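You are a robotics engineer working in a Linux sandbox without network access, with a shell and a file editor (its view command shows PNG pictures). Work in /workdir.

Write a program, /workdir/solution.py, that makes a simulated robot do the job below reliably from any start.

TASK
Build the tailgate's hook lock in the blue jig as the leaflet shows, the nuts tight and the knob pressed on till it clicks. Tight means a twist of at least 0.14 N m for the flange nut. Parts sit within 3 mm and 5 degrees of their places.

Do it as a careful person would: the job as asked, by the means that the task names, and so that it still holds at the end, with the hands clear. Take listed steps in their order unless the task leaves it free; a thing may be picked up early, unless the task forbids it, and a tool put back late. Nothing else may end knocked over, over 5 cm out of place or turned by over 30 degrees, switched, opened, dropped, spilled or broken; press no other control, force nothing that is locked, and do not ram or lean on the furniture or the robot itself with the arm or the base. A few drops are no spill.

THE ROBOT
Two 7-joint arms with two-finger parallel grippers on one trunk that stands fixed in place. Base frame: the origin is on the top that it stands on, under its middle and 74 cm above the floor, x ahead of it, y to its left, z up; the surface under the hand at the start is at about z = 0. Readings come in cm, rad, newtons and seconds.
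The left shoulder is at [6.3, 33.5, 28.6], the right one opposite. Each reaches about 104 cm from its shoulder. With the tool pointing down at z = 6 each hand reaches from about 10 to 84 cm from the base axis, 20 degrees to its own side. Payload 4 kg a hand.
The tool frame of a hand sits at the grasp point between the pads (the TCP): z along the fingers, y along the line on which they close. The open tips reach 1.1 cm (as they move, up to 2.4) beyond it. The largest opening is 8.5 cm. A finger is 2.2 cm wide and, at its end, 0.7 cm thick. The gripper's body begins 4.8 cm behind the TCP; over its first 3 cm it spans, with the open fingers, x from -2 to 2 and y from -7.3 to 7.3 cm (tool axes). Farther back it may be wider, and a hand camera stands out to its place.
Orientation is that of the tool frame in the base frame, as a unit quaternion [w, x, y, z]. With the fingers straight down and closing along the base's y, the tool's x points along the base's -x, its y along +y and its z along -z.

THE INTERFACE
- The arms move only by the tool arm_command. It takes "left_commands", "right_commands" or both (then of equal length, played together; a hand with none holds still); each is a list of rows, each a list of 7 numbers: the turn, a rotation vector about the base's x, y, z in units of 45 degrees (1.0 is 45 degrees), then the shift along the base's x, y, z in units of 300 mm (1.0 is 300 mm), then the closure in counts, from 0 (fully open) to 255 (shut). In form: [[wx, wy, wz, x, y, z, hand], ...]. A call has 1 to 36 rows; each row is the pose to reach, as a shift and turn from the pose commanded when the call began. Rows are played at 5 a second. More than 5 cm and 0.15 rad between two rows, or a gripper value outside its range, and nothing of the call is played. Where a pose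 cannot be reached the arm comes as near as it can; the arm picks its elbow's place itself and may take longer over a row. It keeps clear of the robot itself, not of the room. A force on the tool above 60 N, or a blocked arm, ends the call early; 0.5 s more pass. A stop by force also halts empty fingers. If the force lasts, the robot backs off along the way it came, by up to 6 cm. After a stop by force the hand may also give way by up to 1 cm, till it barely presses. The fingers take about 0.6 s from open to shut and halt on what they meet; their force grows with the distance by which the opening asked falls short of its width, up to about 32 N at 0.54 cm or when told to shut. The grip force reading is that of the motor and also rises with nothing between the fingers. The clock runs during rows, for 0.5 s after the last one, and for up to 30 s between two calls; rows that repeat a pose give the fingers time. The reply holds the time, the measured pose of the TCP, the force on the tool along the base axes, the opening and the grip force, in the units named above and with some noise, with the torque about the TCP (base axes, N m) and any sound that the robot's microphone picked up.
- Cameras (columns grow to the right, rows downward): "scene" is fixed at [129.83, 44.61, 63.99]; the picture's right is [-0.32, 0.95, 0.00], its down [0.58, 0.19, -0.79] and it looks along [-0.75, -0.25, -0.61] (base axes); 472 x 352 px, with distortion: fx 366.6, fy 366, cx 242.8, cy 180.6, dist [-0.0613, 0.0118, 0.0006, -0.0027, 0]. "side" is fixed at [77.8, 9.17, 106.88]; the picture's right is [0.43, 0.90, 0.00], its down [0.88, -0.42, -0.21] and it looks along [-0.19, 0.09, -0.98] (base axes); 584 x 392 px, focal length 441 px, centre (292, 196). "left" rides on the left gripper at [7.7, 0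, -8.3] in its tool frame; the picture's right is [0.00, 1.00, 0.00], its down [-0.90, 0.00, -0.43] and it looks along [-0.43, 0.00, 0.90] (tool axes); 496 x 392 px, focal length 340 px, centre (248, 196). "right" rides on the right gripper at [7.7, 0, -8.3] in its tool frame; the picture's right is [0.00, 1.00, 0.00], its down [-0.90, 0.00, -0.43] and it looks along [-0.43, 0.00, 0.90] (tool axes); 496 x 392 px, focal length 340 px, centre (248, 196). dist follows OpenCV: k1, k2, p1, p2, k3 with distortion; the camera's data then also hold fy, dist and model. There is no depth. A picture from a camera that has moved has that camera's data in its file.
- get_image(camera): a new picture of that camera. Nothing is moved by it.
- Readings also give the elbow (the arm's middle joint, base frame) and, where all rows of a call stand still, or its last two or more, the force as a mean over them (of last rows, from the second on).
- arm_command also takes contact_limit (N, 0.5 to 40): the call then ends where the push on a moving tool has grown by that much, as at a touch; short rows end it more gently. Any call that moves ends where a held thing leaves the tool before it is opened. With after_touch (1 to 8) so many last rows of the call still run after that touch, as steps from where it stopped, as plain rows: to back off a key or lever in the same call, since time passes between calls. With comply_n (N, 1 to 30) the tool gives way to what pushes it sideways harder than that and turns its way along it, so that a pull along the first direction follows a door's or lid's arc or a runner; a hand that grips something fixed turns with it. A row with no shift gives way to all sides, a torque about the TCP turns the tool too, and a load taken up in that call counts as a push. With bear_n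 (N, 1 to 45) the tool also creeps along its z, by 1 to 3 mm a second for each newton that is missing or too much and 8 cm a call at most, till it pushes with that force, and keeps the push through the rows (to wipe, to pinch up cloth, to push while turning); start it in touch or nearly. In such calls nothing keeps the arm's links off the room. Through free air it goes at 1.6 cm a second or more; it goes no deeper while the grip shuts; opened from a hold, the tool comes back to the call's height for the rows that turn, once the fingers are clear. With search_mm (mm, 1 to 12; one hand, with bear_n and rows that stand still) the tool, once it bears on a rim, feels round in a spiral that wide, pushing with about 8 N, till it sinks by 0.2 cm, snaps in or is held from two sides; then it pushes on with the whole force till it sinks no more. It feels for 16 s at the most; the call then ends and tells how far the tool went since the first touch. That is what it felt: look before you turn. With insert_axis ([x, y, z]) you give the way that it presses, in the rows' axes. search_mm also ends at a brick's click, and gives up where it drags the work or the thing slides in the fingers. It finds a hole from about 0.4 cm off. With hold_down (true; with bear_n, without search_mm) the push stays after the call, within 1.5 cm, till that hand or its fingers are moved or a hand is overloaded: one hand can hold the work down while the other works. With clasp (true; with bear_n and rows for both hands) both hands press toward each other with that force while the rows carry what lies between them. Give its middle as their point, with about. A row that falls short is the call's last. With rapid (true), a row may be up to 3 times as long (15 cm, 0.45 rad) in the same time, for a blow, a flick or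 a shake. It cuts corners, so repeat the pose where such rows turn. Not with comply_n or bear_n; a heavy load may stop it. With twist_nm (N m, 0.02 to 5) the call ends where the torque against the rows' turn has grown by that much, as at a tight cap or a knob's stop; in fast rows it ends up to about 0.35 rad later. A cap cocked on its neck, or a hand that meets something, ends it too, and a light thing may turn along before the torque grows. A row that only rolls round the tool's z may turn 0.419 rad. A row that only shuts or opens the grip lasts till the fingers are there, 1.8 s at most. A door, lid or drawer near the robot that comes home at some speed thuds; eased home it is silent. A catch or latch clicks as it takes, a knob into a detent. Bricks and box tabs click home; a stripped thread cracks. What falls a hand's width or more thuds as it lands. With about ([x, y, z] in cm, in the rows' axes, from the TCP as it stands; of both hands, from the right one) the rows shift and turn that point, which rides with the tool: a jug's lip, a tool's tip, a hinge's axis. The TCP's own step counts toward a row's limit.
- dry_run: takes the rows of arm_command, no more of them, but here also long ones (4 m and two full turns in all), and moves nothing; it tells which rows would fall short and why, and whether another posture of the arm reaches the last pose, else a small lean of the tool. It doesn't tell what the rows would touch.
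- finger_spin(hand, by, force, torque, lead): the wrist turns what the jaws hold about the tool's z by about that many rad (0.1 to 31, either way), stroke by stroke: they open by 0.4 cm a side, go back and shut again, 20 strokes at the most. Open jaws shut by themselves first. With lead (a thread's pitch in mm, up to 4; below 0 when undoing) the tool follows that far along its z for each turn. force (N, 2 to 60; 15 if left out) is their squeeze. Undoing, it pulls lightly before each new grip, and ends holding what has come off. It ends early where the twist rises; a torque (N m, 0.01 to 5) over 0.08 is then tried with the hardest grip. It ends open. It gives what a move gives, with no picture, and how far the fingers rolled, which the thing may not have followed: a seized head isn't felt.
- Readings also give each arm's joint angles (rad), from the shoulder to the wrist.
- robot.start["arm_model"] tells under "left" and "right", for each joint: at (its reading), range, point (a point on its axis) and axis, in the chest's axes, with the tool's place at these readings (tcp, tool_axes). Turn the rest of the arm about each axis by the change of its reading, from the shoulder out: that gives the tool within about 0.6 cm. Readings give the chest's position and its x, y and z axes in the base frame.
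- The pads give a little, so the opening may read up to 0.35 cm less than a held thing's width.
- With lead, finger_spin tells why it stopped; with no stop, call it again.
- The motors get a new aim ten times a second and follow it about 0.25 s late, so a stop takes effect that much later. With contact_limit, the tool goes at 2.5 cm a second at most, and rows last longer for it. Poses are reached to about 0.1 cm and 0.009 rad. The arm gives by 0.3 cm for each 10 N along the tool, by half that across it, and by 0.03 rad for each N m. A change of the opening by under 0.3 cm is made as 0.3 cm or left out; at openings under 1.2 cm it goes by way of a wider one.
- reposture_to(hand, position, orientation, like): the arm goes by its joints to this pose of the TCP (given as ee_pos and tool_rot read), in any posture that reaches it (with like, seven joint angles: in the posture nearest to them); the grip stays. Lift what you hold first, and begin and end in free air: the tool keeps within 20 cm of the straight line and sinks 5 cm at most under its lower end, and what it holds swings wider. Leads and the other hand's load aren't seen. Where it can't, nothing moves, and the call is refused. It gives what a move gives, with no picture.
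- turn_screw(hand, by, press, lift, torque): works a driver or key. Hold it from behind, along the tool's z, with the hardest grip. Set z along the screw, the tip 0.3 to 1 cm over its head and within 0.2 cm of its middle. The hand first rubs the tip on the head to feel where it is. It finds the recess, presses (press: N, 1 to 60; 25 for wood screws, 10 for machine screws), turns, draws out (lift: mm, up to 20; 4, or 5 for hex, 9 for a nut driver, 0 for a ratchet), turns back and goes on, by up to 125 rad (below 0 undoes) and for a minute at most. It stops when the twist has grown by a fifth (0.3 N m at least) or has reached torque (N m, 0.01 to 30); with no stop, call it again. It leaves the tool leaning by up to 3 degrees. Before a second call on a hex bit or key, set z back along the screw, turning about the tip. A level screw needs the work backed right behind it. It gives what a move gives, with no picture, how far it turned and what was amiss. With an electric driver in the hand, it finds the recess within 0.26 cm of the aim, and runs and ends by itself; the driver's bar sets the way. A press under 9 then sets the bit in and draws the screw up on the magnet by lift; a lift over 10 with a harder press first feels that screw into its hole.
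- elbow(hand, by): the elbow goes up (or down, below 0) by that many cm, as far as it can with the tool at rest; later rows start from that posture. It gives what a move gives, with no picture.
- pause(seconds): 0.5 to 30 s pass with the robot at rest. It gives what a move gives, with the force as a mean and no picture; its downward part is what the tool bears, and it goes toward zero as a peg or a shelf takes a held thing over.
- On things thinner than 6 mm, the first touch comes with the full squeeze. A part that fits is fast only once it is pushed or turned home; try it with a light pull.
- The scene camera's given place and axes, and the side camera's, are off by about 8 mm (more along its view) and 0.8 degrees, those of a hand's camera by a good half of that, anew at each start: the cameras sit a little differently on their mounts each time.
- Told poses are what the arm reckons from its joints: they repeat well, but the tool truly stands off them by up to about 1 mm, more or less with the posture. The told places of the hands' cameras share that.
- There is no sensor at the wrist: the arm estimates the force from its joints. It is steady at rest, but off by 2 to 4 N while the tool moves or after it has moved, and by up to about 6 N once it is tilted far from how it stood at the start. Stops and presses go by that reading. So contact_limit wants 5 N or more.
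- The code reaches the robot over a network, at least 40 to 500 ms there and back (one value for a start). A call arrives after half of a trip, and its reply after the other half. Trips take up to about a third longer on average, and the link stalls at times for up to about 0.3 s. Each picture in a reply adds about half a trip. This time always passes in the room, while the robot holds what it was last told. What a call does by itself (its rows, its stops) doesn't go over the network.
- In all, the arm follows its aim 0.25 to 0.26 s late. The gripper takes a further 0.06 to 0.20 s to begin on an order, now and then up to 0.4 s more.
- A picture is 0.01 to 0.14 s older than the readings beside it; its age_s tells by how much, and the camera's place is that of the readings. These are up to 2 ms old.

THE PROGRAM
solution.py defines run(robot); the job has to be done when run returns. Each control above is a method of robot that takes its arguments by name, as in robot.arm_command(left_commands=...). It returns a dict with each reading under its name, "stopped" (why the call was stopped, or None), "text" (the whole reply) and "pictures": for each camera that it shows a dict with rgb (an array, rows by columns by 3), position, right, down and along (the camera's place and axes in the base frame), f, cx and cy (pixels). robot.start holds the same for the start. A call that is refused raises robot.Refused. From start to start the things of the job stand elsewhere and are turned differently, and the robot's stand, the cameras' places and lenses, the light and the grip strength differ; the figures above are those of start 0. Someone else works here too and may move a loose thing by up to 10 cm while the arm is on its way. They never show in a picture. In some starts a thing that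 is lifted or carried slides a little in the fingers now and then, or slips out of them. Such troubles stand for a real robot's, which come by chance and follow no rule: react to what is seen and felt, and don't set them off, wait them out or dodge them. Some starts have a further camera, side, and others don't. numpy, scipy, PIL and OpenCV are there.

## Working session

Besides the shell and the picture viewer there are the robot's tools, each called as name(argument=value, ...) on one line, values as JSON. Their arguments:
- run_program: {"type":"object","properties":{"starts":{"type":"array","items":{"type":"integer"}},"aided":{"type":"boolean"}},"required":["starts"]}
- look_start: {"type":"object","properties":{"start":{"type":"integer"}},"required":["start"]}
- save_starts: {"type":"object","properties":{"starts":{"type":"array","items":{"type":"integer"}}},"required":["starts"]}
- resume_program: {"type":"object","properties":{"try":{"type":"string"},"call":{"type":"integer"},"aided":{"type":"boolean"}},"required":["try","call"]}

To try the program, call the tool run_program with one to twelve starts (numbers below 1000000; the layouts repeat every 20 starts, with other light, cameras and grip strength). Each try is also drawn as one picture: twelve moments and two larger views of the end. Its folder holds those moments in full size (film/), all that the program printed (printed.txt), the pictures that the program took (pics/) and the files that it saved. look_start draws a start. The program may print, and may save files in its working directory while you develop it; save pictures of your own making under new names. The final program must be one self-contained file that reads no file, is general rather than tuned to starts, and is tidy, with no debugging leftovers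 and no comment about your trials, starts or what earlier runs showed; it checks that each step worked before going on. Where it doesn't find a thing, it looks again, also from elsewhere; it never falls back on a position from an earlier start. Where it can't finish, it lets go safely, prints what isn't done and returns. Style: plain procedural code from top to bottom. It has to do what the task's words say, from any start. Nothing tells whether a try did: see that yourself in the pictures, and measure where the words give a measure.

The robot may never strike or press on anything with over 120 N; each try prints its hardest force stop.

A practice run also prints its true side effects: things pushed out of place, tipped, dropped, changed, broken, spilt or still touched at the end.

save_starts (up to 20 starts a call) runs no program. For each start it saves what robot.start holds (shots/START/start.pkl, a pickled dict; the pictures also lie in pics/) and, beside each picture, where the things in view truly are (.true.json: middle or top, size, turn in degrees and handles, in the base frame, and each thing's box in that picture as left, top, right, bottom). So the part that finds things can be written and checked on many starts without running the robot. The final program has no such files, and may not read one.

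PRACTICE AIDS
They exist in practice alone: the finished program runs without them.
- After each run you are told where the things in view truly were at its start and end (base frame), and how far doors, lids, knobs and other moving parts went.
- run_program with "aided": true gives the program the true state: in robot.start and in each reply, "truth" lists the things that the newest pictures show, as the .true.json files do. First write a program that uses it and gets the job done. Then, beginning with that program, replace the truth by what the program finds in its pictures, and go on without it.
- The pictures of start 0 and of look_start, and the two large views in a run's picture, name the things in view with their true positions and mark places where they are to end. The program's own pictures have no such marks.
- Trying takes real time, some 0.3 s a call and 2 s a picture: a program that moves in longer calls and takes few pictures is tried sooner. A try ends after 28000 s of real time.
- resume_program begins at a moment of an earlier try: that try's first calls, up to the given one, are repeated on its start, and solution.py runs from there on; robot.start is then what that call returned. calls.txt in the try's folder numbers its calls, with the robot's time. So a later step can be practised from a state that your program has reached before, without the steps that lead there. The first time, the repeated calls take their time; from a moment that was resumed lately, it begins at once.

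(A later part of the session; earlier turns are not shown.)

```bash
cd /workdir && cat src/g_grasp.py src/h_handle.py
```

```text
# ---------------------------------------------------------------- Choosing a grasp

ROUND, FLATS = np.arange(24) * np.pi / 12, np.array([0, np.pi])

# Where a part can be gripped: x and y of the spot, the foot and the top of the wall there, the wall's half length,
# the width, and the ways in which the hand may face. Only the first serves to build the part in; the others serve
# to fetch it from an awkward place.
SITES = {
    "back plate": [(0, 2.6, 1.6, 5.1, 0, 0.98, ROUND)],
    "cover plate": [(1.1, -4.66, 0.3, 2.35, 1.3, 0.24, FLATS), (0, -4.66, 0.3, 2.35, 0, 5, FLATS + np.pi / 2)],
    "hook": [(-4.15, 1.46, 0, 1, 1.1, 1.96, FLATS - 0.16), (0.26, -1.02, 0, 1, 0, 6.12, FLATS + 0.245),
             (0.5, -2, 0, 1, 0.6, 2.75, FLATS + 1.816), (-8.42, 0.1, 0, 1, 0.4, 2.15, FLATS + np.pi / 2)],
    "lever": [(3.2, 0, 0, 1, 1.2, 2, FLATS), (8, 0, 1, 2.4, 0, 1, ROUND), (-0.26, -1.02, 0, 1, 0, 6.12, FLATS - 0.245),
              (-0.5, -2, 0, 1, 0.6, 2.75, FLATS + 1.326)],
    "link bar": [(0, 0, 0, 0.8, 1.2, 2.02, FLATS), (3.4, 0, 0, 0.8, 0, 2.02, FLATS), (-3.4, 0, 0, 0.8, 0, 2.02, FLATS)],
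    "buffer": [(0, 0, 0.6, 3.3, 0, 2.18, ROUND)],
    "bush": [(0, 0, 0.6, 3.3, 0, 1.58, ROUND)],
    "washer": [(0, 0, 0, 0.4, 0, 2.96, ROUND)],
    "collar": [(0, 0, 0, 1.8, 0, 2.5, ROUND)],
    "link pin": [(0, 0, 1.7, 2.6, 0, 1.58, ROUND)],
    "nut": [(0, 0, 0.25, 1.4, 0.4, 1.7, ROUND[::4]), (0, 0, 0.25, 1.4, 0, 1.95, ROUND)],
    "safety pin": [(0, 0, 4.8, 5.6, 0, 2.2, ROUND)],
    "knob": [(0, 0, 1.9, 2.8, 0, 3, ROUND)],
}


# The heavy parts: their weight in N and their centre of gravity.
HEAVY = {"back plate": (5.3, (0.6, 0.9, 0.6)), "cover plate": (2.6, (1.2, -0.6, 0.2)),
         "hook": (2.4, (-3, 0.1, 0.5)), "lever": (2.2, (2.2, -0.6, 0.5))}


def weight_of(thing):
    return HEAVY.get(thing.kind, (0.5,))[0]


def ajar(width):
    """The opening with which the fingers pass a part."""
    return max(width + 0.8, 1.3)


def grasps_at(site, upright):
    """Tool poses in the part's frame, by facing and by stance, and for each stance how poorly it holds."""
    x, y, low, high, half, width, facings = site
    most_lean, lowest_tip = (64, low - 0.45) if upright else (176, low - 1.2)
    lean, rise, aside = (values.ravel() for values in np.meshgrid(
        np.radians(np.arange(-most_lean, most_lean + 1, 8)), np.arange(max(lowest_tip, high - 3.2), high + (0.5 if upright else 1.2), 0.15),
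        np.arange(-4, 5) * 0.2))
    turn, tip = attitude(0 * lean, lean), tip_at(width)
    stances = frame(np.c_[aside, 0 * aside, rise] - tip * turn[..., 2], turn)
    along, height = (values.ravel() for values in np.meshgrid(np.linspace(-half, half, 7), np.linspace(low, high, 25)))
    wall = apply(inv(stances), np.c_[along, 0 * along, height])
    touching = (abs(wall[..., 0]) < 0.95) & (wall[..., 2] < tip - 0.05) & (wall[..., 2] > tip - 3.4)
    count = np.maximum(touching.sum(1), 1)
    share = np.minimum(1, touching.mean(1) / 0.85 * max(1, half / 0.9))
    off_middle = (abs((touching * wall[..., 0]).sum(1)) + abs((touching * along).sum(1))) / count
    shallow = np.maximum(0, 0.6 - (touching * (tip - wall[..., 2])).max(1))
    costs = 3 * (1 - share) + 0.8 * off_middle + 0.1 * abs(aside) + 3 * shallow
    good = (share > 0.3) & ((costs <= np.repeat(costs.reshape(-1, 9).min(1), 9)) | (not upright))
    return frame((x, y, 0), about(2, facings))[:, None] @ stances[good], costs[good]


def reach_cost(poses, width, lifts=(0, 5)):
    """The cost of working at tool poses, from the tool's slant, the table, and the joints' limits at some lifts."""
    margin = np.min([joints_for(raised(poses, lift))[1] for lift in lifts], 0) if lifts else 1
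    tips = (poses[..., 2, 3] + tip_at(width) * poses[..., 2, 2] - 1.1 * abs(poses[..., 2, 0])
            - (width / 2 + 0.7) * abs(poses[..., 2, 1]))
    slant, camera_low = abs(1 + poses[..., 2, 2]) ** 0.5, np.minimum(poses[..., 2, 0], 0)
    return np.where(tips > S.table + 0.12, strain(margin) + 1.5 * slant + 2 * camera_low ** 2, np.inf)


def crowding(poses, width, around, itself=(), graze=0.0):
    """The cost of bringing the fingers down to tool poses among the solids around, astride the part itself."""
    costs, balls = np.zeros(len(poses)), hand_balls(ajar(width))
    for lift, wanted in ((0, 0.25), (0.7, 0.7), (2, 1), (4.5, 1)):
        left = np.isfinite(costs)
        if left.any():
            lifted = raised(poses[left], lift)
            gap = np.minimum(clearance(lifted, balls, around, 1.0) + graze, lowest(lifted, balls) - S.table)
            clear = (gap > 0.1) & (clearance(lifted, balls, itself, 0.5) > 0.12)
            costs[left] += np.where(clear, 2.5 * np.maximum(0, wanted + graze - gap), np.inf)
    return costs


def plan_grasp(thing, site, goal, final, graze=0.0, skew=0.0):
    """The best way to hold a thing at a site, both where it lies and at a goal; None if there is none.

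    Of a goal that is not final, only the height and the tilt count. The fingers may graze the thing's neighbours,
    and may meet it askew and turn it as they shut. The plan's spin turns a round part at its goal.
    """
    around, itself, width = obstacles(thing), solids(S.shapes[thing.kind], thing.pose), site[5]
    holds, poor = grasps_at(site, thing.pose[2, 2] > 0.9 and goal[2, 2] > 0.9)
    turned, gape = flat(*site[:2], 0, skew) @ flat(-site[0], -site[1], 0), width + 4 * abs(skew)
    picks, places = thing.pose @ turned @ holds, goal @ holds
    later = reach_cost(places, width, (0, 5, 9)) if final else 0.3 * reach_cost(places, width, ())
    if final and thing.kind == "nut":
        later[places[..., 2, 2] > -0.999] = np.inf  # it is spun about the tool's axis
    any_way_round = KINDS[thing.kind][2] != 1
    hoped, known = np.broadcast_to(later.min(0), later.shape) if any_way_round else later, {}

    def placing(facing, stance):
        facings = tuple(range(len(holds))) if any_way_round else (facing,)
        if (facings, stance) not in known:
            total = later[facings, stance] + crowding(places[facings, stance], width, around if final else ())
            known[facings, stance] = total.min(), facings[np.argmin(total)]
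        return known[facings, stance]

    def crowds(group):
        facing, stance = np.unravel_index(group, later.shape)
        costs = crowding(picks[facing, stance], gape, around, itself, graze)
        for k in np.flatnonzero(np.isfinite(costs)):
            costs[k] += placing(facing[k], stance[k])[0] - hoped[facing[k], stance[k]]
        return costs

    costs = poor + reach_cost(picks, width) + hoped + 1.5 * np.maximum(0, shoulder_load(picks, weight_of(thing)) - 32.3)
    if thing.kind in HEAVY:  # it pivots between the pads if its weight hangs to their side
        weight, centre = HEAVY[thing.kind]
        costs += 0.2 * weight * abs(np.cross(np.subtract(centre, (*site[:2], 0)), holds[..., :3, 1])[..., 2])
    for failed in thing.failed:
        costs += 4 * np.maximum(0, 1 - norm(picks[..., :3, :3] - failed[:3, :3], axis=(-2, -1)))
    best, cost = cheapest(costs.ravel(), crowds, 80)
    if best is None:
        return None
    facing, stance = np.unravel_index(best, later.shape)
    spin = holds[placing(facing, stance)[1], stance] @ inv(holds[facing, stance])
    return SimpleNamespace(hold=holds[facing, stance], grasp=turned @ holds[facing, stance], width=width, gape=gape,
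                           cost=cost, spin=spin, final=final)


def table_rests(kind):
    """The poses in which a part may be set down on the table, the better one first."""
    return [frame((0, 0, S.table + height), about(1, tilt)) for height, tilt in KINDS[kind][3]
            if tilt < np.pi and (tilt or not height)]


def choose_grasp(thing, goal):
    """A grasp that builds the thing in; failing a fair one, one that only fetches it or sets it up."""
    direct = plan_grasp(thing, SITES[thing.kind][0], goal, True)
    if direct is not None and direct.cost < 6:
        return direct
    sites = SITES[thing.kind]
    for graze, skews in ((0, [0]), (0.35, [0]), (0.2, [-0.25, 0.25]), (0.2, [-0.5, 0.5])):
        for rest in table_rests(thing.kind):
            plans = [(site, plan_grasp(thing, site, rest, False, graze, skew)) for site in sites for skew in skews
                     if not skew or (site[6] is not ROUND and site[5] < 3)]
            options = [(plan.cost + 5 + 2 * (site is not sites[0]), plan) for site, plan in plans if plan is not None]
            if direct is not None:
                options.append((direct.cost, direct))
            if options:
                return min(options, key=lambda option: option[0])[1]
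    return None


def rest_for_grip():
    """The pose in which the held part is best set down; failing a proper rest, the one in which it hangs."""
    turns = KINDS[S.held.kind][2] or 24
    for rest in table_rests(S.held.kind):
        poses = rest @ frame(turn=about(2, np.arange(turns) * 2 * np.pi / turns))
        tools = raised(poses, 0.3) @ inv(S.grip)
        costs = reach_cost(tools, S.width, ()) + crowding(tools, S.width, ()) + 5 * abs(tools[:, 2, 1])
        if np.isfinite(costs.min()):
            return poses[np.argmin(costs)]
    pose = raised(tool() @ S.grip, S.table + 0.5 - lowest(tool()[None], moving_balls())[0])
    return frame((0, 0, pose[2, 3]), pose[:3, :3])


def spare_place(rest, goal):
    """A free place on the table for the held thing, best one from which it can be built in; None if there is none."""
    thing, around = S.held, obstacles()
    spots = pose_grid(np.arange(20, 76, 3.0), np.arange(0, 36, 3.0) * S.side, np.arange(12) * np.pi / 6)
    poses = spots @ raised(rest, -S.table)
    tools, radius = poses @ inv(S.grip), norm((spots[:, :3, 3] - shoulder())[:, :2], axis=1)
    rim = S.shapes[thing.kind].edges[::5, 0]
    joints, margin = joints_for(tools)
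    costs = (strain(np.minimum(margin, joints_for(raised(tools, 5))[1]))
             + 0.01 * norm(tools[:, :3, 3] - tool()[:3, 3], axis=1)
             + 0.3 * joint_distance(joints, reading("joint angles")) + 0.1 * np.maximum(0, abs(radius - 48) - 8)
             + 0.2 * np.maximum(0, abs(apply(poses, rim)[..., 1]).max(1) - 28))
    for spot in S.shunned:
        costs[norm(poses[:, :2, 3] - spot[:2], axis=1) < 6] += 5

    def crowds(group):
        gap = clearance(poses[group], np.c_[rim, 0 * rim[:, 0]], around, 3.5)
        return np.where(gap > 1, 3.5 - gap, np.inf) + crowding(raised(tools[group], 0.15), S.width, around)

    options = []
    for _ in range(12):
        best, cost = cheapest(costs, crowds)
        if best is None or sum(option < 50 for option, _ in options) == 4:
            break
        near = norm(poses[:, :3, 3] - poses[best, :3, 3], axis=1) < 7
        costs[near & (spots[:, :2, 0] @ spots[best, :2, 0] > 0)] += 0.5
        costs[best] = np.inf
        plan = plan_grasp(SimpleNamespace(kind=thing.kind, pose=poses[best], failed=[]), SITES[thing.kind][0], goal, True)
        options.append((cost + (plan.cost if plan else 50), best))
    return poses[min(options)[1]] if options else None


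# ---------------------------------------------------------------- Picking up and putting down

def note(*words):
    pass


def can_stand_at(poses, gap=1.0):
    return (joints_for(poses)[1] > 0.05) & (free_room(poses) > gap)


def close_views(thing, grasp):
    """Two pictures of a thing from either side, with the hand held as for the grasp."""
    middle, views = middle_of(thing), []
    back = 6 + 0.7 * max(0, norm(apply(inv(grasp) @ thing.pose, S.shapes[thing.kind].corners), axis=1).max() - 4)
    blockers = obstacles(thing)
    nearer = np.sign(apply(inv(grasp), tool()[:3, 3])[1]) or 1
    for side in (nearer, -nearer):
        poses = np.array([raised(grasp @ frame((x, side * y, -back - more)), up) for y in (3.5, 2, 0.5)
                          for more, up in ((0, 0), (0, 2), (3, 0), (-3, 3), (3, 3)) for x in (0, -2.5, 2.5)])
        poses = [pose for pose in poses[can_stand_at(poses)]
                 if not hidden(middle[None], (pose @ S.mount)[:3, 3], blockers)[0]]
        if poses and travel(poses[0]):
            views.append(snap())
        else:
            views += look_at(middle, back + 14, grasp, views, thing)
    return views


def review(views, middle, target):
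    """Brings the known things round a point up to date: some may have been moved."""
    for thing in loose():
        showing = views_of(middle_of(thing), views)
        if norm(middle_of(thing) - middle) < 14 and (len(showing) > 1 or (showing and thing is target)):
            match = refit(thing, showing, obstacles(thing), 0.1 if len(showing) > 1 else 0.01)
            note("review", thing.kind, match, thing.pose[:3, 3], thing is target)
            if match < 0.5:
                forget(thing)
    take_stock(views, middle, (18, 18) if S.lost else (12, 12))


def is_known(thing):
    return any(thing is other for other in S.things)


def check_grip(view, fresh=False):
    """Measures how the held part sits in the fingers, and tells whether it could.

    One picture hardly tells a small part's height from its place along the pads. So the height is trusted while
    the grip is fresh, and later the place is, since a part slides downward.
    """
    body, pose, blockers = S.shapes[S.held.kind], view.tool @ S.grip, obstacles()
    closing = view.tool[:3, 1]
    level = unit(np.cross(closing, UP))
    pivot = frame(apply(view.tool, (0, 0, tip_at(view.opening) - 0.7)), np.c_[level, closing, np.cross(level, closing)])
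    long = np.ptp(body.corners, axis=0).max() > 5
    slack = ((0.05, 0.05, 0.05, 0.02, 0.02, 0.02) if long else
             (0.1, 0.05, 0.006, 0.001, 0.003, 0.001) if fresh else (0.012, 0.03, 0.2, 0.001, 0.003, 0.001))
    guesses = [(0, slide, 0.05 * slide) for slide in ((0,) if fresh else (0, 0.3, 0.6, 0.9))]
    guesses += [(tilt, slide, 0.08 if long else 0.3) for slide in (0, 0.4) for tilt in (-0.1, 0.1, -0.2, 0.2, -0.35, 0.35)]
    match, best = 0, pose
    for tilt, slide, doubt in guesses:
        if match + doubt < 0.85:
            start = raised(pivot @ frame(turn=about(1, tilt)) @ inv(pivot) @ pose, -slide)
            wide = np.maximum(slack, (0.1, 0, 0.1, 0, 0.05, 0)) if tilt else slack
            start = fit([(body, start)], [view], pivot, wide, blockers, (8, 5, 3, 2, 1.5)) @ start
            score = support(body, start, [view], blockers) - doubt
            if score > match:
                match, best = score, start
    note("grip", S.held.kind, match, change(inv(pivot) @ pose, inv(pivot) @ best), view.opening)
    if match > 0.3:
        S.grip = inv(view.tool) @ best
    return match > 0.3


def over(thing, pose, gap):
    """A tool pose raised till the finger tips are a gap over a thing, or have left it well behind."""
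    top = apply(thing.pose, S.shapes[thing.kind].corners)[:, 2].max()
    return raised(pose, np.clip(top + gap - lowest(pose[None], hand_balls(opening())[:50])[0], 1.5, 5))


def let_go():
    """Opens the fingers, and draws them up and off the part."""
    thing, S.held = S.held, None
    thing.pose = tool() @ S.grip
    set_fingers(ajar(S.width))
    glide(over(thing, tool(), 1.2), 1.5)


def draw_in(distance):
    """Slides the held part over the table towards the shoulder, by the freest way."""
    start, inward = tool(), unit((shoulder() - tool()[:3, 3]) * (1, 1, 0))
    ends = [frame(about(2, aside) @ inward * distance / np.cos(aside)) @ start for aside in (0, -0.3, 0.3, -0.6, 0.6, -0.9, 0.9)]
    gaps = [clearance(np.linspace(start, end, 6)[1:], moving_balls(), obstacles(), 0.7).min() for end in ends]
    return glide(ends[np.argmax(gaps)], 0.5, contact_limit=15)


def lift_off():
    """Lifts the held part clear, and tells whether it came. A load too heavy for the stretched arm is drawn nearer."""
    weight = weight_of(S.held)
    for _ in range(6):
        start = tool()
        if shoulder_load(start, weight) < 33.1:
            height = next((up for up in (4, 5, 6, 7) if free_room(raised(start, up)[None])[0] > 0.5), 4)
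            glide(raised(start, height), 0.5, contact_limit=weight + 9)
            if tool()[2, 3] > start[2, 3] + 2.5:
                return True
            too_heavy = shoulder_load(start, weight) > 31 or "blocked" in (S.reply["stopped"] or "")
            glide(start, 0.4, contact_limit=10)
            if not too_heavy:
                return False
        draw_in(2)
    return False


def close_on(thing, plan):
    """Brings the open fingers down on a thing and shuts them; tells whether they hold it."""
    grasp = thing.pose @ plan.grasp
    above = over(thing, grasp, 0.8)
    if not travel(above):
        return False
    still = support(*part_of(thing), [snap()], obstacles(thing))
    note("still", still)
    if still < 0.3:
        return False
    if glide(grasp, 0.4, contact_limit=9) and norm(change(tool(), grasp)[:3]) < 0.25:
        S.grip = inv(tool()) @ grasp @ inv(plan.hold)
        S.grip[1, 3] = inv(plan.hold)[1, 3]
        set_fingers(0)
        if max(0.4 * plan.width, plan.width - 0.5) < opening() < plan.width + 0.3:
            return True
        set_fingers(ajar(plan.gape))
    glide(above, 1.5)
    return False


def pick(thing, goal):
    """Picks a thing up and gives the plan by which it is held; None where that fails."""
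    plan, before = choose_grasp(thing, goal), thing.pose
    if plan is None:
        review(view_round(middle_of(thing), 22, 2), middle_of(thing), thing)
    else:
        set_fingers(ajar(plan.gape))
        review(close_views(thing, thing.pose @ plan.grasp), middle_of(thing), thing)
    if not is_known(thing):
        return None
    step, itself = change(before, thing.pose), solids(*part_of(thing))
    if (plan is None or norm(step[:3]) > 0.5 or norm(step[3:]) > 0.15
            or np.isinf(crowding((thing.pose @ plan.grasp)[None], plan.gape, obstacles(thing), itself)[0])):
        plan = choose_grasp(thing, goal)
    thing.failed.append(np.zeros((4, 4)) if plan is None else thing.pose @ plan.grasp)
    if plan is None:
        return None
    set_fingers(ajar(plan.gape))
    note("plan", thing.kind, plan.cost, plan.final, (thing.pose @ plan.grasp)[:3, 3], np.degrees(np.arcsin((thing.pose @ plan.hold)[2, 0])))
    if not close_on(thing, plan):
        return None
    S.held, S.width = thing, plan.width
    check_grip(snap(), True)
    if not lift_off():
        let_go()
        return None
    thing.failed = []
    check_grip(snap())
    return plan


def height_over(goal):
    return (tool() @ S.grip)[2, 3] - goal[2, 3]


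def lower(goal, tight=(), spiral=2):
    """Lowers the held part to its goal, slowly at the tight heights, and feels for the way where it sticks."""
    for _ in range(len(tight) + 2):
        heights, down = [], height_over(goal)
        while down > -0.05:
            down = max(-0.05, down - (0.08 if any(-0.3 < down - level < 0.5 for level in (*tight, 0)) else 0.3))
            heights.append(down)
        for first in range(0, len(heights), 36):
            steps = [change(S.aim, raised(goal, down) @ inv(S.grip)) for down in heights[first:first + 36]]
            if not play(steps, contact_limit=6):
                break
        stuck = height_over(goal)
        if stuck < 0.2 or not tight:
            return
        note("stuck", stuck)
        play(np.zeros((2, 6)), bear_n=9, search_mm=spiral, insert_axis=[0, 0, -1])
        if not 0.2 < height_over(goal) < stuck - 0.25:
            return
        goal = frame((*(tool() @ S.grip)[:2, 3], goal[2, 3]), goal[:3, :3])


def set_down(goal):
    """Puts the held part on a free spot of the table, handy for its goal; tells whether it could."""
    for _ in range(6):
        place = spare_place(rest_for_grip(), goal)
        if place is None:
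            return False
        if travel(raised(place, 3) @ inv(S.grip)):
            measured = check_grip(snap())
            glide(raised(place, 2.5) @ inv(S.grip))
            lower(place)
            note("down", height_over(place), place[:3, 3])
            if height_over(place) < 0.45 or not measured:
                let_go()
                return True
            glide(raised(tool(), 3))
        S.shunned.append(place[:3, 3])
    return False


def put_down_here():
    """Lowers the held part till it touches something, and lets it go."""
    drop = lowest(tool()[None], moving_balls())[0] - S.table
    try:
        glide(raised(tool(), -drop), 0.3, contact_limit=6)
        let_go()
    except Slipped:
        S.held = None
```

```bash
cd /workdir && cat src/i_build.py src/r_run.py; cat dev.py x_run.py build.py ed.py
```

```text
# ---------------------------------------------------------------- The leaflet's steps

# Each part, the step whose part it goes on, its place there, and the heights over that place at which it threads on.
STEPS = [
    ("back plate", None, NEST[:3, 3], (0.5,)),
    ("buffer", 0, (*STUDS[2], 0.25), (5.2, 3.3)),
    ("bush", 0, (*STUDS[0], 0.25), (5.2, 3.3)),
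    ("bush", 0, (*STUDS[1], 0.25), (5.2, 3.3)),
    ("washer", 2, (0, 0, 0), (5.2, 3.3)),
    ("washer", 3, (0, 0, 0), (5.2, 3.3)),
    ("lever", 3, (0, 0, 0.4), (4.8, 2.9)),
    ("hook", 2, (0, 0, 0.4), (4.8, 2.9, 1.8)),
    ("link bar", 0, (0, TAILS[0][1], 1.65), (0,)),
    ("link pin", 8, (-3.4, 0, -0.9), (1.7, 0.9)),
    ("link pin", 8, (3.4, 0, -0.9), (1.7, 0.9)),
    ("collar", 2, (0, 0, 1.4), (3.8, 1.9)),
    ("collar", 3, (0, 0, 1.4), (3.8, 1.9)),
    ("cover plate", 0, (0, 0, 3.55), (1.9,)),
    ("nut", 0, (*STUDS[0], 3.8), (1.7,)),
    ("nut", 0, (*STUDS[1], 3.8), (1.7,)),
    ("nut", 0, (*STUDS[2], 3.8), (1.7,)),
    ("safety pin", 13, (*PIN_HOLE, -3.55), (3.8, 1.65, 0.25)),
    ("knob", 6, (8, 0, 1), (1.8,)),
]

# How far over their places some parts are let go, spun or pressed.
SHORT = {"washer": 0.3, "nut": 0.95, "knob": 0.5}
PITCH, TIGHT = 0.15, 0.25  # of the nuts' thread, and their twist in N m
NUT_GRIP = 2.75  # the TCP's height over a nut's foot


def goal_of(number):
    """Where a step's part is to go, from how the parts under it sit."""
    kind, base, place, _ = STEPS[number]
    yaw = yaw_of(S.jig.pose if base is None or kind in ("hook", "lever") else S.built[0].pose)
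    spot = apply(S.jig.pose if base is None else S.built[base].pose, place)
    if kind == "link bar":
        ends = np.array([apply(S.built[7].pose, (0.8, -3.2, 1)), apply(S.built[6].pose, (-0.8, -3.2, 1))])
        spot, yaw = ends.mean(0), np.arctan2(*(ends[1] - ends[0])[1::-1])
    return flat(*spot, yaw)


def find_lock(views):
    """Fits the jig and all that is built to the views, and then the lock alone, which has some play in the jig."""
    if S.held is not None:
        views = [SimpleNamespace(**{**vars(view), "blockers": view.blockers + solids(S.shapes[S.held.kind], view.tool @ S.grip)})
                 for view in views]
    for things, slack in (([S.jig, *S.built], (0.1, 0.1, 0.03, 1e-4, 1e-4, 0.002)), (S.built, (0.05, 0.05, 1e-4, 1e-4, 1e-4, 0.005))):
        if things:
            motion = fit([part_of(thing) for thing in things], views, S.jig.pose, slack, obstacles(*things))
            note("lock", change(S.jig.pose, motion @ S.jig.pose))
            for thing in things:
                thing.pose = motion @ thing.pose


def settle(thing, views):
    """Measures how a part has come to sit in the lock; tells whether it is there."""
    blockers, pivot = obstacles(thing), flat(*thing.pose[:3, 3], yaw_of(thing.pose))
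    starts = [thing.pose @ flat(0, 0, 0, yaw) for yaw in (np.arange(5) * np.pi / 15 if thing.kind == "nut" else [0])]
    fits = [fit([(S.shapes[thing.kind], start)], views, pivot, (0.05, 0.05, 0.002, 1e-4, 1e-4, 0.02), blockers) @ start
            for start in starts]
    matches = [support(S.shapes[thing.kind], pose, views, blockers) for pose in fits]
    note("settle", thing.kind, max(matches), change(thing.pose, fits[np.argmax(matches)]))
    thing.pose = fits[np.argmax(matches)]
    return max(matches) > 0.3


def line_up(number, plan):
    """Brings the held part just over its place, and measures both; gives its goal, or None."""
    lift, views = STEPS[number][3][0] + 0.8, []
    for height in (lift + 4, lift):
        if not travel(raised(goal_of(number) @ plan.spin, height) @ inv(S.grip)):
            return None
        views.append(snap())
        if not check_grip(views[-1]):
            return None
        find_lock(views)
    goal = goal_of(number) @ plan.spin
    askew = norm(change(inv(plan.hold), S.grip)[3:]) > 0.1
    if askew and np.isinf(crowding((raised(goal, SHORT.get(S.held.kind, 0)) @ inv(S.grip))[None], S.width, obstacles())[0]):
        return None
    return goal if glide(raised(goal, lift) @ inv(S.grip)) else None


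def run_down_nut(goal):
    """Spins the held nut from the start of its thread till it is tight; tells whether it went all the way."""
    thing, S.held, rolled = S.held, None, 0
    start = frame((*tool()[:2, 3], goal[2, 3] + SHORT["nut"] + NUT_GRIP), tool()[:3, :3])
    for _ in range(6):
        level = start[2, 3] - min(rolled * PITCH / (2 * np.pi), SHORT["nut"])
        if tool()[2, 3] > level + 0.25:
            set_fingers(ajar(S.width))
            glide(frame((*start[:2, 3], level), tool()[:3, :3]), 0.1, contact_limit=6)
        take(S.robot.finger_spin(hand=S.hand, by=25, lead=10 * PITCH, torque=TIGHT))
        S.closure = counts(opening())
        rolled += float(S.reply["text"].split("fingers rolled:")[1].split()[0])
        if S.reply["stopped"]:
            break
    note("rolled", rolled, S.reply["stopped"])
    tight = "torque asked" in (S.reply["stopped"] or "") and rolled * PITCH / (2 * np.pi) > SHORT["nut"] - 0.35
    thing.pose = goal
    glide(over(thing, tool(), 1.2), 1.5)
    return tight


def press_on_knob(goal):
    """Presses the held knob on, harder each time, till it clicks; tells whether it did."""
    for force in (14, 20, 26, 32):
        if not S.clicked:
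            play(np.zeros((6, 6)), bear_n=force, insert_axis=[0, 0, -1])
            note("pressed", force, height_over(goal), S.clicked)
    for _ in range(4):
        if reading("ft_force")[2] > 4:
            glide(raised(tool(), 0.04 * reading("ft_force")[2]), 0.15)
    return S.clicked


def build_in(number, plan):
    """Takes the held part to its place and fits it there; tells whether it went home."""
    thing, short = S.held, SHORT.get(S.held.kind, 0)
    for spiral in (2, 3, 4):
        goal = line_up(number, plan)
        if goal is None:
            return False
        above, S.clicked = tool(), False
        lower(raised(goal, short), list(np.subtract(STEPS[number][3], short)), spiral)
        check_grip(snap())
        note("seat", change(raised(goal, short), tool() @ S.grip), reading("ft_force"))
        if height_over(goal) < short + 0.3 and (thing.kind != "knob" or press_on_knob(goal)):
            break
        low = tool()
        if not glide(above, 0.3, contact_limit=weight_of(thing) + 9) and tool()[2, 3] < above[2, 3] - 0.7:
            glide(low, 0.3, contact_limit=10)  # it sticks, and must not lift the lock
            if height_over(goal) < 0.25:
                break
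            let_go()
            forget(thing)
            return False
    else:
        return False
    if thing.kind == "nut":
        done = run_down_nut(goal)
    else:
        let_go()
        thing.pose, done = goal, True
    views = [snap()]
    find_lock(views)
    if not (settle(thing, views) and done):
        forget(thing)
        return False
    return True


def is_home(thing, goal):
    """Whether a loose part has fallen right into its place."""
    if thing.kind in ("nut", "knob") or norm(thing.pose[:3, 3] - goal[:3, 3]) > 0.25:
        return False
    return thing.pose[2, 2] > 0.998 and (KINDS[thing.kind][2] == 0 or abs(thing.pose[:2, 0] @ goal[:2, 1]) < 0.04)


def bother(thing):
    """How much trouble a loose part promises; one that lies on the jig has to go first."""
    away = abs(norm((thing.pose[:3, 3] - shoulder())[:2]) - 48) / 50
    return len(thing.failed) + (thing.match < 0.8) + away - 3 * (overlap(thing, S.jig) > 0.3)


def try_step(number):
    """Makes one try at a step; gives the part if it is then built in."""
    kind, goal = STEPS[number][0], goal_of(number)
    thing = min(loose(kind), key=bother)
    if is_home(thing, goal):
        return thing
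    goal = raised(goal, 0.3 * (kind == "washer"))
    plan = pick(thing, goal)
    if plan is not None and plan.final and build_in(number, plan):
        return thing
    if S.held is not None:
        set_down(goal)
    return None


def do_step(number):
    """Tries a step till its part is built in, and looks for parts that go astray; tells whether that worked."""
    kind = STEPS[number][0]
    for _ in range(12):
        search_lost()
        if not loose(kind) and not search_table(kind):
            return False
        try:
            thing = try_step(number)
        except Slipped:
            note("SLIPPED", S.held.kind, (tool() @ S.grip)[:3, 3])
            thing, S.held.pose = None, tool() @ S.grip
            forget(S.held)
            S.held = None
            glide(raised(tool(), max(0, S.table + 14 - tool()[2, 3])))
        if thing is not None:
            thing.built = True
            S.built.append(thing)
            return True
        if S.held is not None:
            return False
    return False


# ---------------------------------------------------------------- The job

def find_work():
    """Finds the jig and the leaflet in the fixed cameras, failing that in all; tells whether both were seen."""
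    pictures = {name: picture for name, picture in S.robot.start["pictures"].items() if name in ("scene", "side")}
    for _ in range(3):
        views = plain_views(pictures)
        seen = find_jig(views, pose_grid(np.arange(25, 80), np.arange(-30, 31), np.arange(24) * np.pi / 24))
        S.side = 1 if S.jig.pose[1, 3] > 0 else -1
        facings = np.pi * (S.side > 0) + np.linspace(-0.5, 0.5, 21)
        if find_leaflet(views, pose_grid(np.arange(30, 75), np.arange(-22, 23), facings)) and seen:
            return True
        pictures = {name: S.robot.get_image(camera=name)["pictures"][name] for name in S.robot.start["pictures"]}
    return False


def survey():
    """Measures the jig and finds the parts with the hand camera; tells whether the jig could be measured."""
    for _ in range(3):
        S.mount, views = MOUNT, view_jig()
        if len(views) > 3:
            S.wood = wood_tint(views)
            for view in views:
                view.wood = S.wood
            if find_jig(views) and calibrate(views):
                break
    else:
        return False
    views += view_table()
    find_leaflet(views)
    take_stock(views, *table_side())
    note("missing", missing())
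    for kind in missing():
        if not search(kind, views, *table_side()):
            search_table(kind)
    note("missing", missing())
    return True


def out_of_place():
    """Looks at the lock from three sides; gives the parts that should show there and do not."""
    views = view_round(S.jig.pose[:3, 3] + 3 * UP, 28, 3)
    find_lock(views)
    note("final", [(thing.kind[:6], round(shown_share(thing, views, obstacles(thing)), 2), round(support(*part_of(thing), views, obstacles(thing)), 2)) for thing in S.built])
    return [thing.kind for thing in S.built if shown_share(thing, views, obstacles(thing)) > 0.3
            and support(*part_of(thing), views, obstacles(thing)) < 0.3]


def run(robot):
    vars(S).clear()
    vars(S).update(robot=robot, reply=robot.start, shapes=make_shapes(), things=[], built=[], lost=[], shunned=[],
                   held=None, closure=0, clicked=False, table=0.0, mount=MOUNT, slips=[], wood=None)
    S.jig, S.leaflet = new_thing("jig", np.eye(4)), new_thing("leaflet", np.eye(4))
    if not find_work():
        print("Nothing is built: the jig or the leaflet was not found.")
        return
    S.own, S.home = own_solids(), frame((42, 24 * S.side, 24), attitude(0, 0))
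    if not rest_other_arm():
        print("Nothing is built: the idle arm did not get out of the way.")
        return
    if survey():
        for number in range(len(STEPS)):
            if not do_step(number):
                break
    if S.held is not None:
        put_down_here()
    astray = out_of_place() if S.built else []
    clear = travel(S.home)
    if len(S.built) < len(STEPS):
        print("Not built in:", ", ".join(step[0] for step in STEPS[len(S.built):]))
    if astray:
        print("Not seen in place at the end:", ", ".join(astray))
    if not clear:
        print("The hand did not get back to its resting place.")
    if len(S.built) == len(STEPS) and not astray:
        print("The lock is built.")
import pickle, time, copy, os, traceback, glob
np.set_printoptions(precision=3, suppress=True, linewidth=200)
def log(*a):
    with open('log.txt', 'a') as f: print(*a, file=f)
def note(*a): log('   #', *[round(float(x), 3) if isinstance(x, (float, np.floating)) else x for x in a])
def short(t):
    import re
    t = re.sub(r' \((left|right) hand\)', '', t).replace('the force on the tool changed by as much as was asked', 'TOUCH'); return re.sub('; the commanded pose.*', '', t)[:300]
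class Spy:
    def __init__(s, robot, n=0): s.r = robot; s.start = robot.start; s.Refused = robot.Refused; s.n = n
    def __getattr__(s, name):
        def call(**kw):
            s.n += 1
            try: r = getattr(s.r, name)(**kw)
            except s.Refused as e:
                s.n -= 1; log(s.n, name, 'REFUSED', str(e)[:200], np.array(kw.get('position', 0)), np.array(kw.get('like', 0)), S.reply[S.hand + '_joint angles']); raise
            h = getattr(S, 'hand', 'left')
            if name == 'get_image': log(s.n, 'image', kw['camera']); s.truth = r.get('truth'); return r
            rows = kw.get(h + '_commands'); opt = {k: v for k, v in kw.items() if 'commands' not in k and k not in ('hand', 'orientation', 'like', 'position')}
            d = f"{len(rows)}r d={np.array(rows[-1][3:6]) * 30} w={np.array(rows[-1][:3]) * np.pi / 4} g={rows[-1][6]}" if rows else ''
            if h + '_ee_pos' in r:
                extra = [l for l in r['text'].split('\n') if l.strip() and not l.startswith(('left_', 'right_', 't:', 'chest', 'left joints', 'right joints', 'stop'))]
                log(s.n, f"t={r['t']}", name[:6], d, opt or '', '->', r[h + '_ee_pos'], 'F', r[h + '_ft_force'], 'T', r[h + '_torque'], 'op', r[h + '_opening'], r[h + '_gripper_force'], short(r['stopped'] or ''), '|', ' / '.join(extra)[:400])
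            return r
        return call
def state():
    d = {k: v for k, v in vars(S).items() if k not in ('robot', 'shapes', 'reply')}
    d['reply'] = {k: v for k, v in S.reply.items() if k not in ('pictures', 'truth')}; return d
def checkpoint(tag):
    os.makedirs('cp', exist_ok=True); pickle.dump(state(), open(f'cp/{S.robot.n}.pkl', 'wb')); log('CHECKPOINT', S.robot.n, tag)
def restore(robot, run, n):
    vars(S).clear(); vars(S).update(pickle.load(open(f'/workdir/runs/{run}/cp/{n}.pkl', 'rb'))); S.shapes = make_shapes(); S.robot = Spy(robot, n); S.aim = getattr(S, 'aim', tool())
_make_view, _snap = make_view, snap
def make_view(picture):
    global LAST; LAST = picture; return _make_view(picture)
def snap():
    v = _snap(); os.makedirs('views', exist_ok=True)
    pickle.dump(({k: x for k, x in LAST.items() if k != 'rgb'}, cv2.imencode('.png', LAST['rgb'])[1], v.opening, state()), open(f'views/{S.robot.n}.pkl', 'wb')); return v
def moment(q, load=0.0):
    up, fo = np.sin(q[..., 1]), np.sin(q[..., 1] + q[..., 3]); T = pose_at(q); out = unit((T[..., :3, 3] - WRIST * T[..., :3, 2] - shoulder()) * (1, 1, 0))
    ha = (T[..., :3, 2] * out).sum(-1)
    return 9.81 * (2.05 * up + .97 * fo + .31 * ha) + load * (.4208 * up + .3143 * fo + .31 * ha)
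def wide_grip(view):
    body, pose = S.shapes[S.held.kind], view.tool @ S.grip; pivot = view.tool @ frame((0, 0, tip_at(view.opening) - 0.9)); best = []
    for a in (0, -.1, .1, -.2, .2, -.3, .3):
        for b in (0, -.1, .1):
            p = pivot @ frame(turn=rot([b, a, 0])) @ inv(pivot) @ pose
            p = fit([(body, p)], [view], pivot, (.05, .05, .05, .05, .05, .05), reaches=(12, 8, 5, 3, 2, 1.5)) @ p; best.append((support(body, p, [view]), p))
    m, p = max(best, key=lambda x: x[0]); return m, change(np.eye(4), inv(pivot) @ p @ inv(pose) @ pivot)
_run, _do_step = run, do_step
def do_step(number):
    checkpoint(f'step {number} {STEPS[number][0]}'); return _do_step(number)
def run(robot):
    try: _run(Spy(robot))
    except Exception: traceback.print_exc(); log(traceback.format_exc())
    checkpoint('end'); print(len(S.built), S.reply['t'], round(time.process_time()))
import sys,glob
src=''.join(open(f).read() for f in sorted(glob.glob('/workdir/src/[a-y]_*.py')))
open('/workdir/core.py','w').write(src)
for f in sys.argv[1:]: src+='\n\n'+open(f).read()
open('/workdir/solution.py','w').write(src)
def sub(f, a, b):
    f = '/workdir/' + (f if f.endswith('.py') else [g for g in __import__('glob').glob('src/' + f + '_*.py', root_dir='/workdir')][0])
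    s = open(f).read(); assert s.count(a) == 1, (f, s.count(a), a); open(f, 'w').write(s.replace(a, b))
def redef(f, text):
    """replace a top-level def by name"""
    import re
    f = '/workdir/' + [g for g in __import__('glob').glob('src/' + f + '_*.py', root_dir='/workdir')][0]
    name = re.match(r'def (\w+)', text.strip()).group(1); s = open(f).read()
    m = re.search(r'^def ' + name + r'\(.*?(?=\n\n\n|\n*\Z)', s, re.S | re.M); assert m, name
    open(f, 'w').write(s[:m.start()] + text.strip() + s[m.end():])
```

```bash
cd /workdir && cat t.py t4.py t5.py t6.py sm.py lv.py
```

```text
exec(open('sv.py').read())
import sys, os
def world(n):
    f = f'v/world{n}.pkl'
    V = load(n); S.lost=[]; S.shunned=[]
    for t in S.things: t.failed=[]
    if not os.path.exists(f):
        take_stock(V, *table_side()); pickle.dump([(t.kind, t.pose) for t in loose()], open(f, 'wb'))
    else:
        for k, p in pickle.load(open(f, 'rb')): new_thing(k, p)
    return V
def fake(T):
    S.reply = {f'{S.hand}_ee_pos': T[:3, 3], f'{S.hand}_tool_rot': np.roll(Rotation.from_matrix(T[:3, :3]).as_quat(), 1), f'{S.hand}_joint angles': joints_for(T)[0], f'{S.hand}_opening': 2}
def stage(th, g, out):
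    for k in range(4):
        t1 = time.time(); p = choose_grasp(th, g); m = middle_of(th)
        if p is None: out.append(f"NONE {th.kind}[{m[0]:.0f},{m[1]:.0f}]"); return
        if p.cost > 5 or not p.final or k:
            out.append(f"{'' if p.final else 'S:'}{th.kind if not k else '>'}[{m[0]:.0f},{m[1]:.0f}] c{p.cost:.1f} l{np.degrees(np.arcsin((th.pose @ p.grasp)[2, 0])):.0f}" + (f" w{p.width}" if p.width != SITES[th.kind][0][5] else ''))
        if p.final: break
        S.held = th; S.width = p.width; S.grip = inv(p.hold); fake(raised(th.pose @ p.grasp, 4))
        sp = spare_place(rest_for_grip(), g); S.held = None
        if sp is None: out[-1] += ' NOSPOT'; return
        th.pose = sp
        if time.time() - t1 > 15: out.append(f"slow {time.time() - t1:.0f}")
if __name__ == '__main__':
  for n in map(int, sys.argv[1:]):
    world(n); t0 = time.time(); out = []
    S.built = []
    for k, (kind, *_) in enumerate(STEPS):
        goal = goal_of(k); g = raised(goal, .3 if kind == 'washer' else 0)
        th = loose(kind)[0]; stage(th, g, out)
        th.pose = goal; th.built = True; S.built.append(th)
    print(n, f"{time.time() - t0:.0f}s", ' | '.join(out), flush=True)
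exec(open('t.py').read().split("if __name__")[0])
rng = np.random.default_rng(int(sys.argv[1])); bad = tot = 0; t0 = time.time()
while time.time() - t0 < float(sys.argv[2]):
    n = rng.integers(19); world(n); S.built = []
    k = rng.integers(19); 
    for j in range(k):
        th = loose(STEPS[j][0])[0]; th.pose = goal_of(j); th.built = True; S.built.append(th)
    kind = STEPS[k][0]
    if kind in HOLDERS: continue
    th = loose(kind)[0]; m = middle_of(th); a = rng.uniform(0, 7); d = rng.uniform(4, 10)
    r = norm(m[:2] - shoulder()[:2])
    if 28 < r < 70: continue
    th.pose = flat(m[0] + d * np.cos(a), m[1] + d * np.sin(a), 0, rng.uniform(-.6, .6)) @ flat(-m[0], -m[1], 0) @ th.pose
    rim = S.shapes[kind].edges[::3, 0]; P = apply(th.pose, rim)
    if clearance(th.pose[None], np.c_[rim, 0 * rim[:, 0]], obstacles(th))[0] < 1 or abs(P[:, 1]).max() > 39: continue
    out = []; stage(th, goal_of(k), out); tot += 1
    if any('NONE' in o or 'NOSPOT' in o for o in out): bad += 1; print(n, kind, f"r={norm(middle_of(th)[:2] - shoulder()[:2]):.0f} yaw {yaw_of(th.pose):.2f}", out, flush=True)
print(bad, tot)
exec(open('lv.py').read().split("if __name__")[0])
import re, sys, os
for kind in sys.argv[2:]:
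  print(kind)
  for d in sorted(glob.glob(f'runs/{sys.argv[1]}*')):
    run = d[5:]; n = 0; cur = None; rows = []
    for l in open(d + '/log.txt'):
        w = l.split()
        if w and w[0].isdigit():
            n = int(w[0]); m = re.search(r' op \S+ (\S+)', l)
            if m: F = float(m.group(1))
        if l.startswith('   # plan'): cur = [] if l.startswith('   # plan ' + kind) else None; rows += [cur] if cur is not None else []
        if l.startswith('   # grip ' + kind) and cur is not None:
            x = [float(v) for v in re.findall(r'-?\d+\.?\d*', l)]; cur.append((n, F, x))
    for r in rows:
        if not r: continue
        st = pickle.load(open(f'{d}/views/{r[0][0]}.pkl', 'rb'))[3]; hold = inv(st['grip']); 
        pad = apply(hold, (0, 0, tip_at(st['width']) - .7)); off = np.subtract(HEAVY[kind][1], pad)
        perp = np.cross(off, hold[:3, 1])[2]
        print(run[-2:], f"F{r[0][1]:.0f} lean{np.degrees(np.arcsin(hold[2, 0])):4.0f} pad{pad.round(1)} perp{perp:5.1f} along{off @ hold[:3, 1]:5.1f} |", ' '.join(f"{x[0]:.1f}:{x[3]:.1f},{x[5]:.2f}" for _, _, x in r[1:5]))
exec(open('lv.py').read().split("if __name__")[0])
import re, sys, collections
R = collections.defaultdict(list)
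for d in sorted(glob.glob(f'runs/{sys.argv[1]}*')):
    n = 0; stuck = []; first = True
    for l in open(d + '/log.txt'):
        w = l.split()
        if w and w[0].isdigit(): n = int(w[0])
        if l.startswith('CHECK'): kind = ' '.join(w[4:]); stuck = []; first = True
        if l.startswith('   # stuck'): stuck.append(float(w[2]))
        if l.startswith('   # seat') and first:
            first = False; x = np.array([float(v) for v in re.findall(r'-?\d+\.?\d*', l)])
            st = pickle.load(open(f'{d}/views/{n}.pkl', 'rb'))[3]; J = st['jig'].pose[:3, :3]; T = st['aim'][:3, :3]
            cam = unit(T[:, 0] * (1, 1, 0)); side = np.cross(UP, cam)
            R[kind].append((d[-2:], stuck[0] if stuck else 0, *(x[:3] @ J)[:2], x[:3] @ cam, x[:3] @ side, x[2]))
for k, r in R.items():
    a = np.array([x[1:] for x in r]); s = a[:, 0] > .3
    print(f'{k:12s} n={len(a)} stuck {s.sum()} | free: jig', a[~s, 1:3].mean(0).round(2), 'cam', a[~s, 3:5].mean(0).round(2), '| stuck: jig', a[s, 1:3].mean(0).round(2) if s.any() else '', a[s, 1:3].std(0).round(2) if s.any() else '', 'cam', a[s, 3:5].mean(0).round(2) if s.any() else '', a[s, 3:5].std(0).round(2) if s.any() else '', 'h', np.sort(a[s, 0]).round(1)[::max(1, s.sum() // 5)])
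import sys, glob, re
for d in sorted(glob.glob(f'/workdir/runs/{sys.argv[1]}*')):
    pr = open(d + '/printed.txt').read().strip().split('\n'); out = []; n = 0; st = ''; stuck = 0; ref = 0; plans = 0; slide = 0
    for l in open(d + '/log.txt'):
        w = l.split()
        if not w: continue
        if w[0].isdigit(): n = w[0]
        if w[0] == 'CHECKPOINT': st = ''.join(w[3:5]); continue
        tag = f'{n}[{st}]'
        m = re.search(r'blocked|left the tool|thud|crack|Traceback|above 60|out of reach', l)
        if 'REFUSED' in l: ref += 1
        elif m and int(n) > 2: out.append(f'{tag}!{m.group(0)}')
        if w[0] != '#': continue
        nums = [float(x) for x in re.findall(r'-?\d+\.?\d*(?:e-?\d+)?', l.replace('float64', ''))]
        k = w[1]
        if k == 'stuck': stuck += 1
        if k == 'plan': plans += 1
        if k == 'grip' and len(nums) > 3 and abs(nums[3]) > .2: slide += 1
        if k == 'SLIPPED': out.append(f'{tag}SLIP{[round(x) for x in nums]}')
        if k == 'closer': out.append(f'{tag}closer({nums[1]:.0f},{nums[2]:.0f})->{nums[4] if len(nums) > 4 else None}')
        if k == 'missing' and '[]' not in l: out.append(l.strip()[2:])
        if k in ('still', 'settle', 'grip') and nums[0] < .5 or (k == 'review' and nums[0] < .6 and (w[-1] == 'True' or nums[0] < .5)): out.append(f'{tag}{k}{"" if k != "review" or w[-1] == "True" else "-" + w[2]}={nums[0]:.2f}')
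        if k == 'rolled' and not 34 < nums[0] < 42: out.append(f'{tag}rolled={nums[0]}')
        if k == 'seat' and (abs(nums[2]) > .25 or max(map(abs, nums[:2])) > .3): out.append(f'{tag}seat{nums[:3]}')
    print(d.split('/')[-1], '|', ' / '.join(pr[-2:])[:150], f'| plans {plans} stuck {stuck} refused {ref} slides {slide} |', ' '.join(out[:int(sys.argv[2]) if len(sys.argv) > 2 else 25]))
exec(open('/workdir/sv.py').read())
def view_at(run, n):
    pic, png, op, st = pickle.load(open(f'/workdir/runs/{run}/views/{n}.pkl', 'rb')); vars(S).clear(); vars(S).update(st); S.shapes = SHAPES
    v = make_view({**pic, 'rgb': cv2.imdecode(png, 1)}); v.told, v.opening, v.wood = v.camera, op, S.wood; v.truth = pic.get('truth'); return placed(v)
def cp(run, n):
    vars(S).clear(); vars(S).update(pickle.load(open(f'/workdir/runs/{run}/cp/{n}.pkl', 'rb'))); S.shapes = SHAPES
def show(run, n, s=2, gain=1.3, crop=None, lines=True):
    v = view_at(run, n); ms = [(t.kind, t.pose if t is not S.held else v.tool @ S.grip) for t in S.things if t.kind != 'leaflet']
    bl = [x for k, p in ms for x in solids(S.shapes[k], p)]
    return draw(v, ms if lines else [], s, crop, gain, bl)
def nums(run): return sorted(int(f.split('/')[-1][:-4]) for f in glob.glob(f'/workdir/runs/{run}/views/*.pkl'))
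if __name__ == '__main__' and len(__import__('sys').argv) > 2:
    import sys
    run = sys.argv[1]; ns = [int(x) for x in sys.argv[2:]]
    ns = nums(run)[ns[0]:] if ns[0] < 0 else ns
    mont([show(run, n, 2 if len(ns) < 5 else 1) for n in ns], '/workdir/v/a.png', 2 if len(ns) < 5 else 4, 1, [str(n) for n in ns])
```

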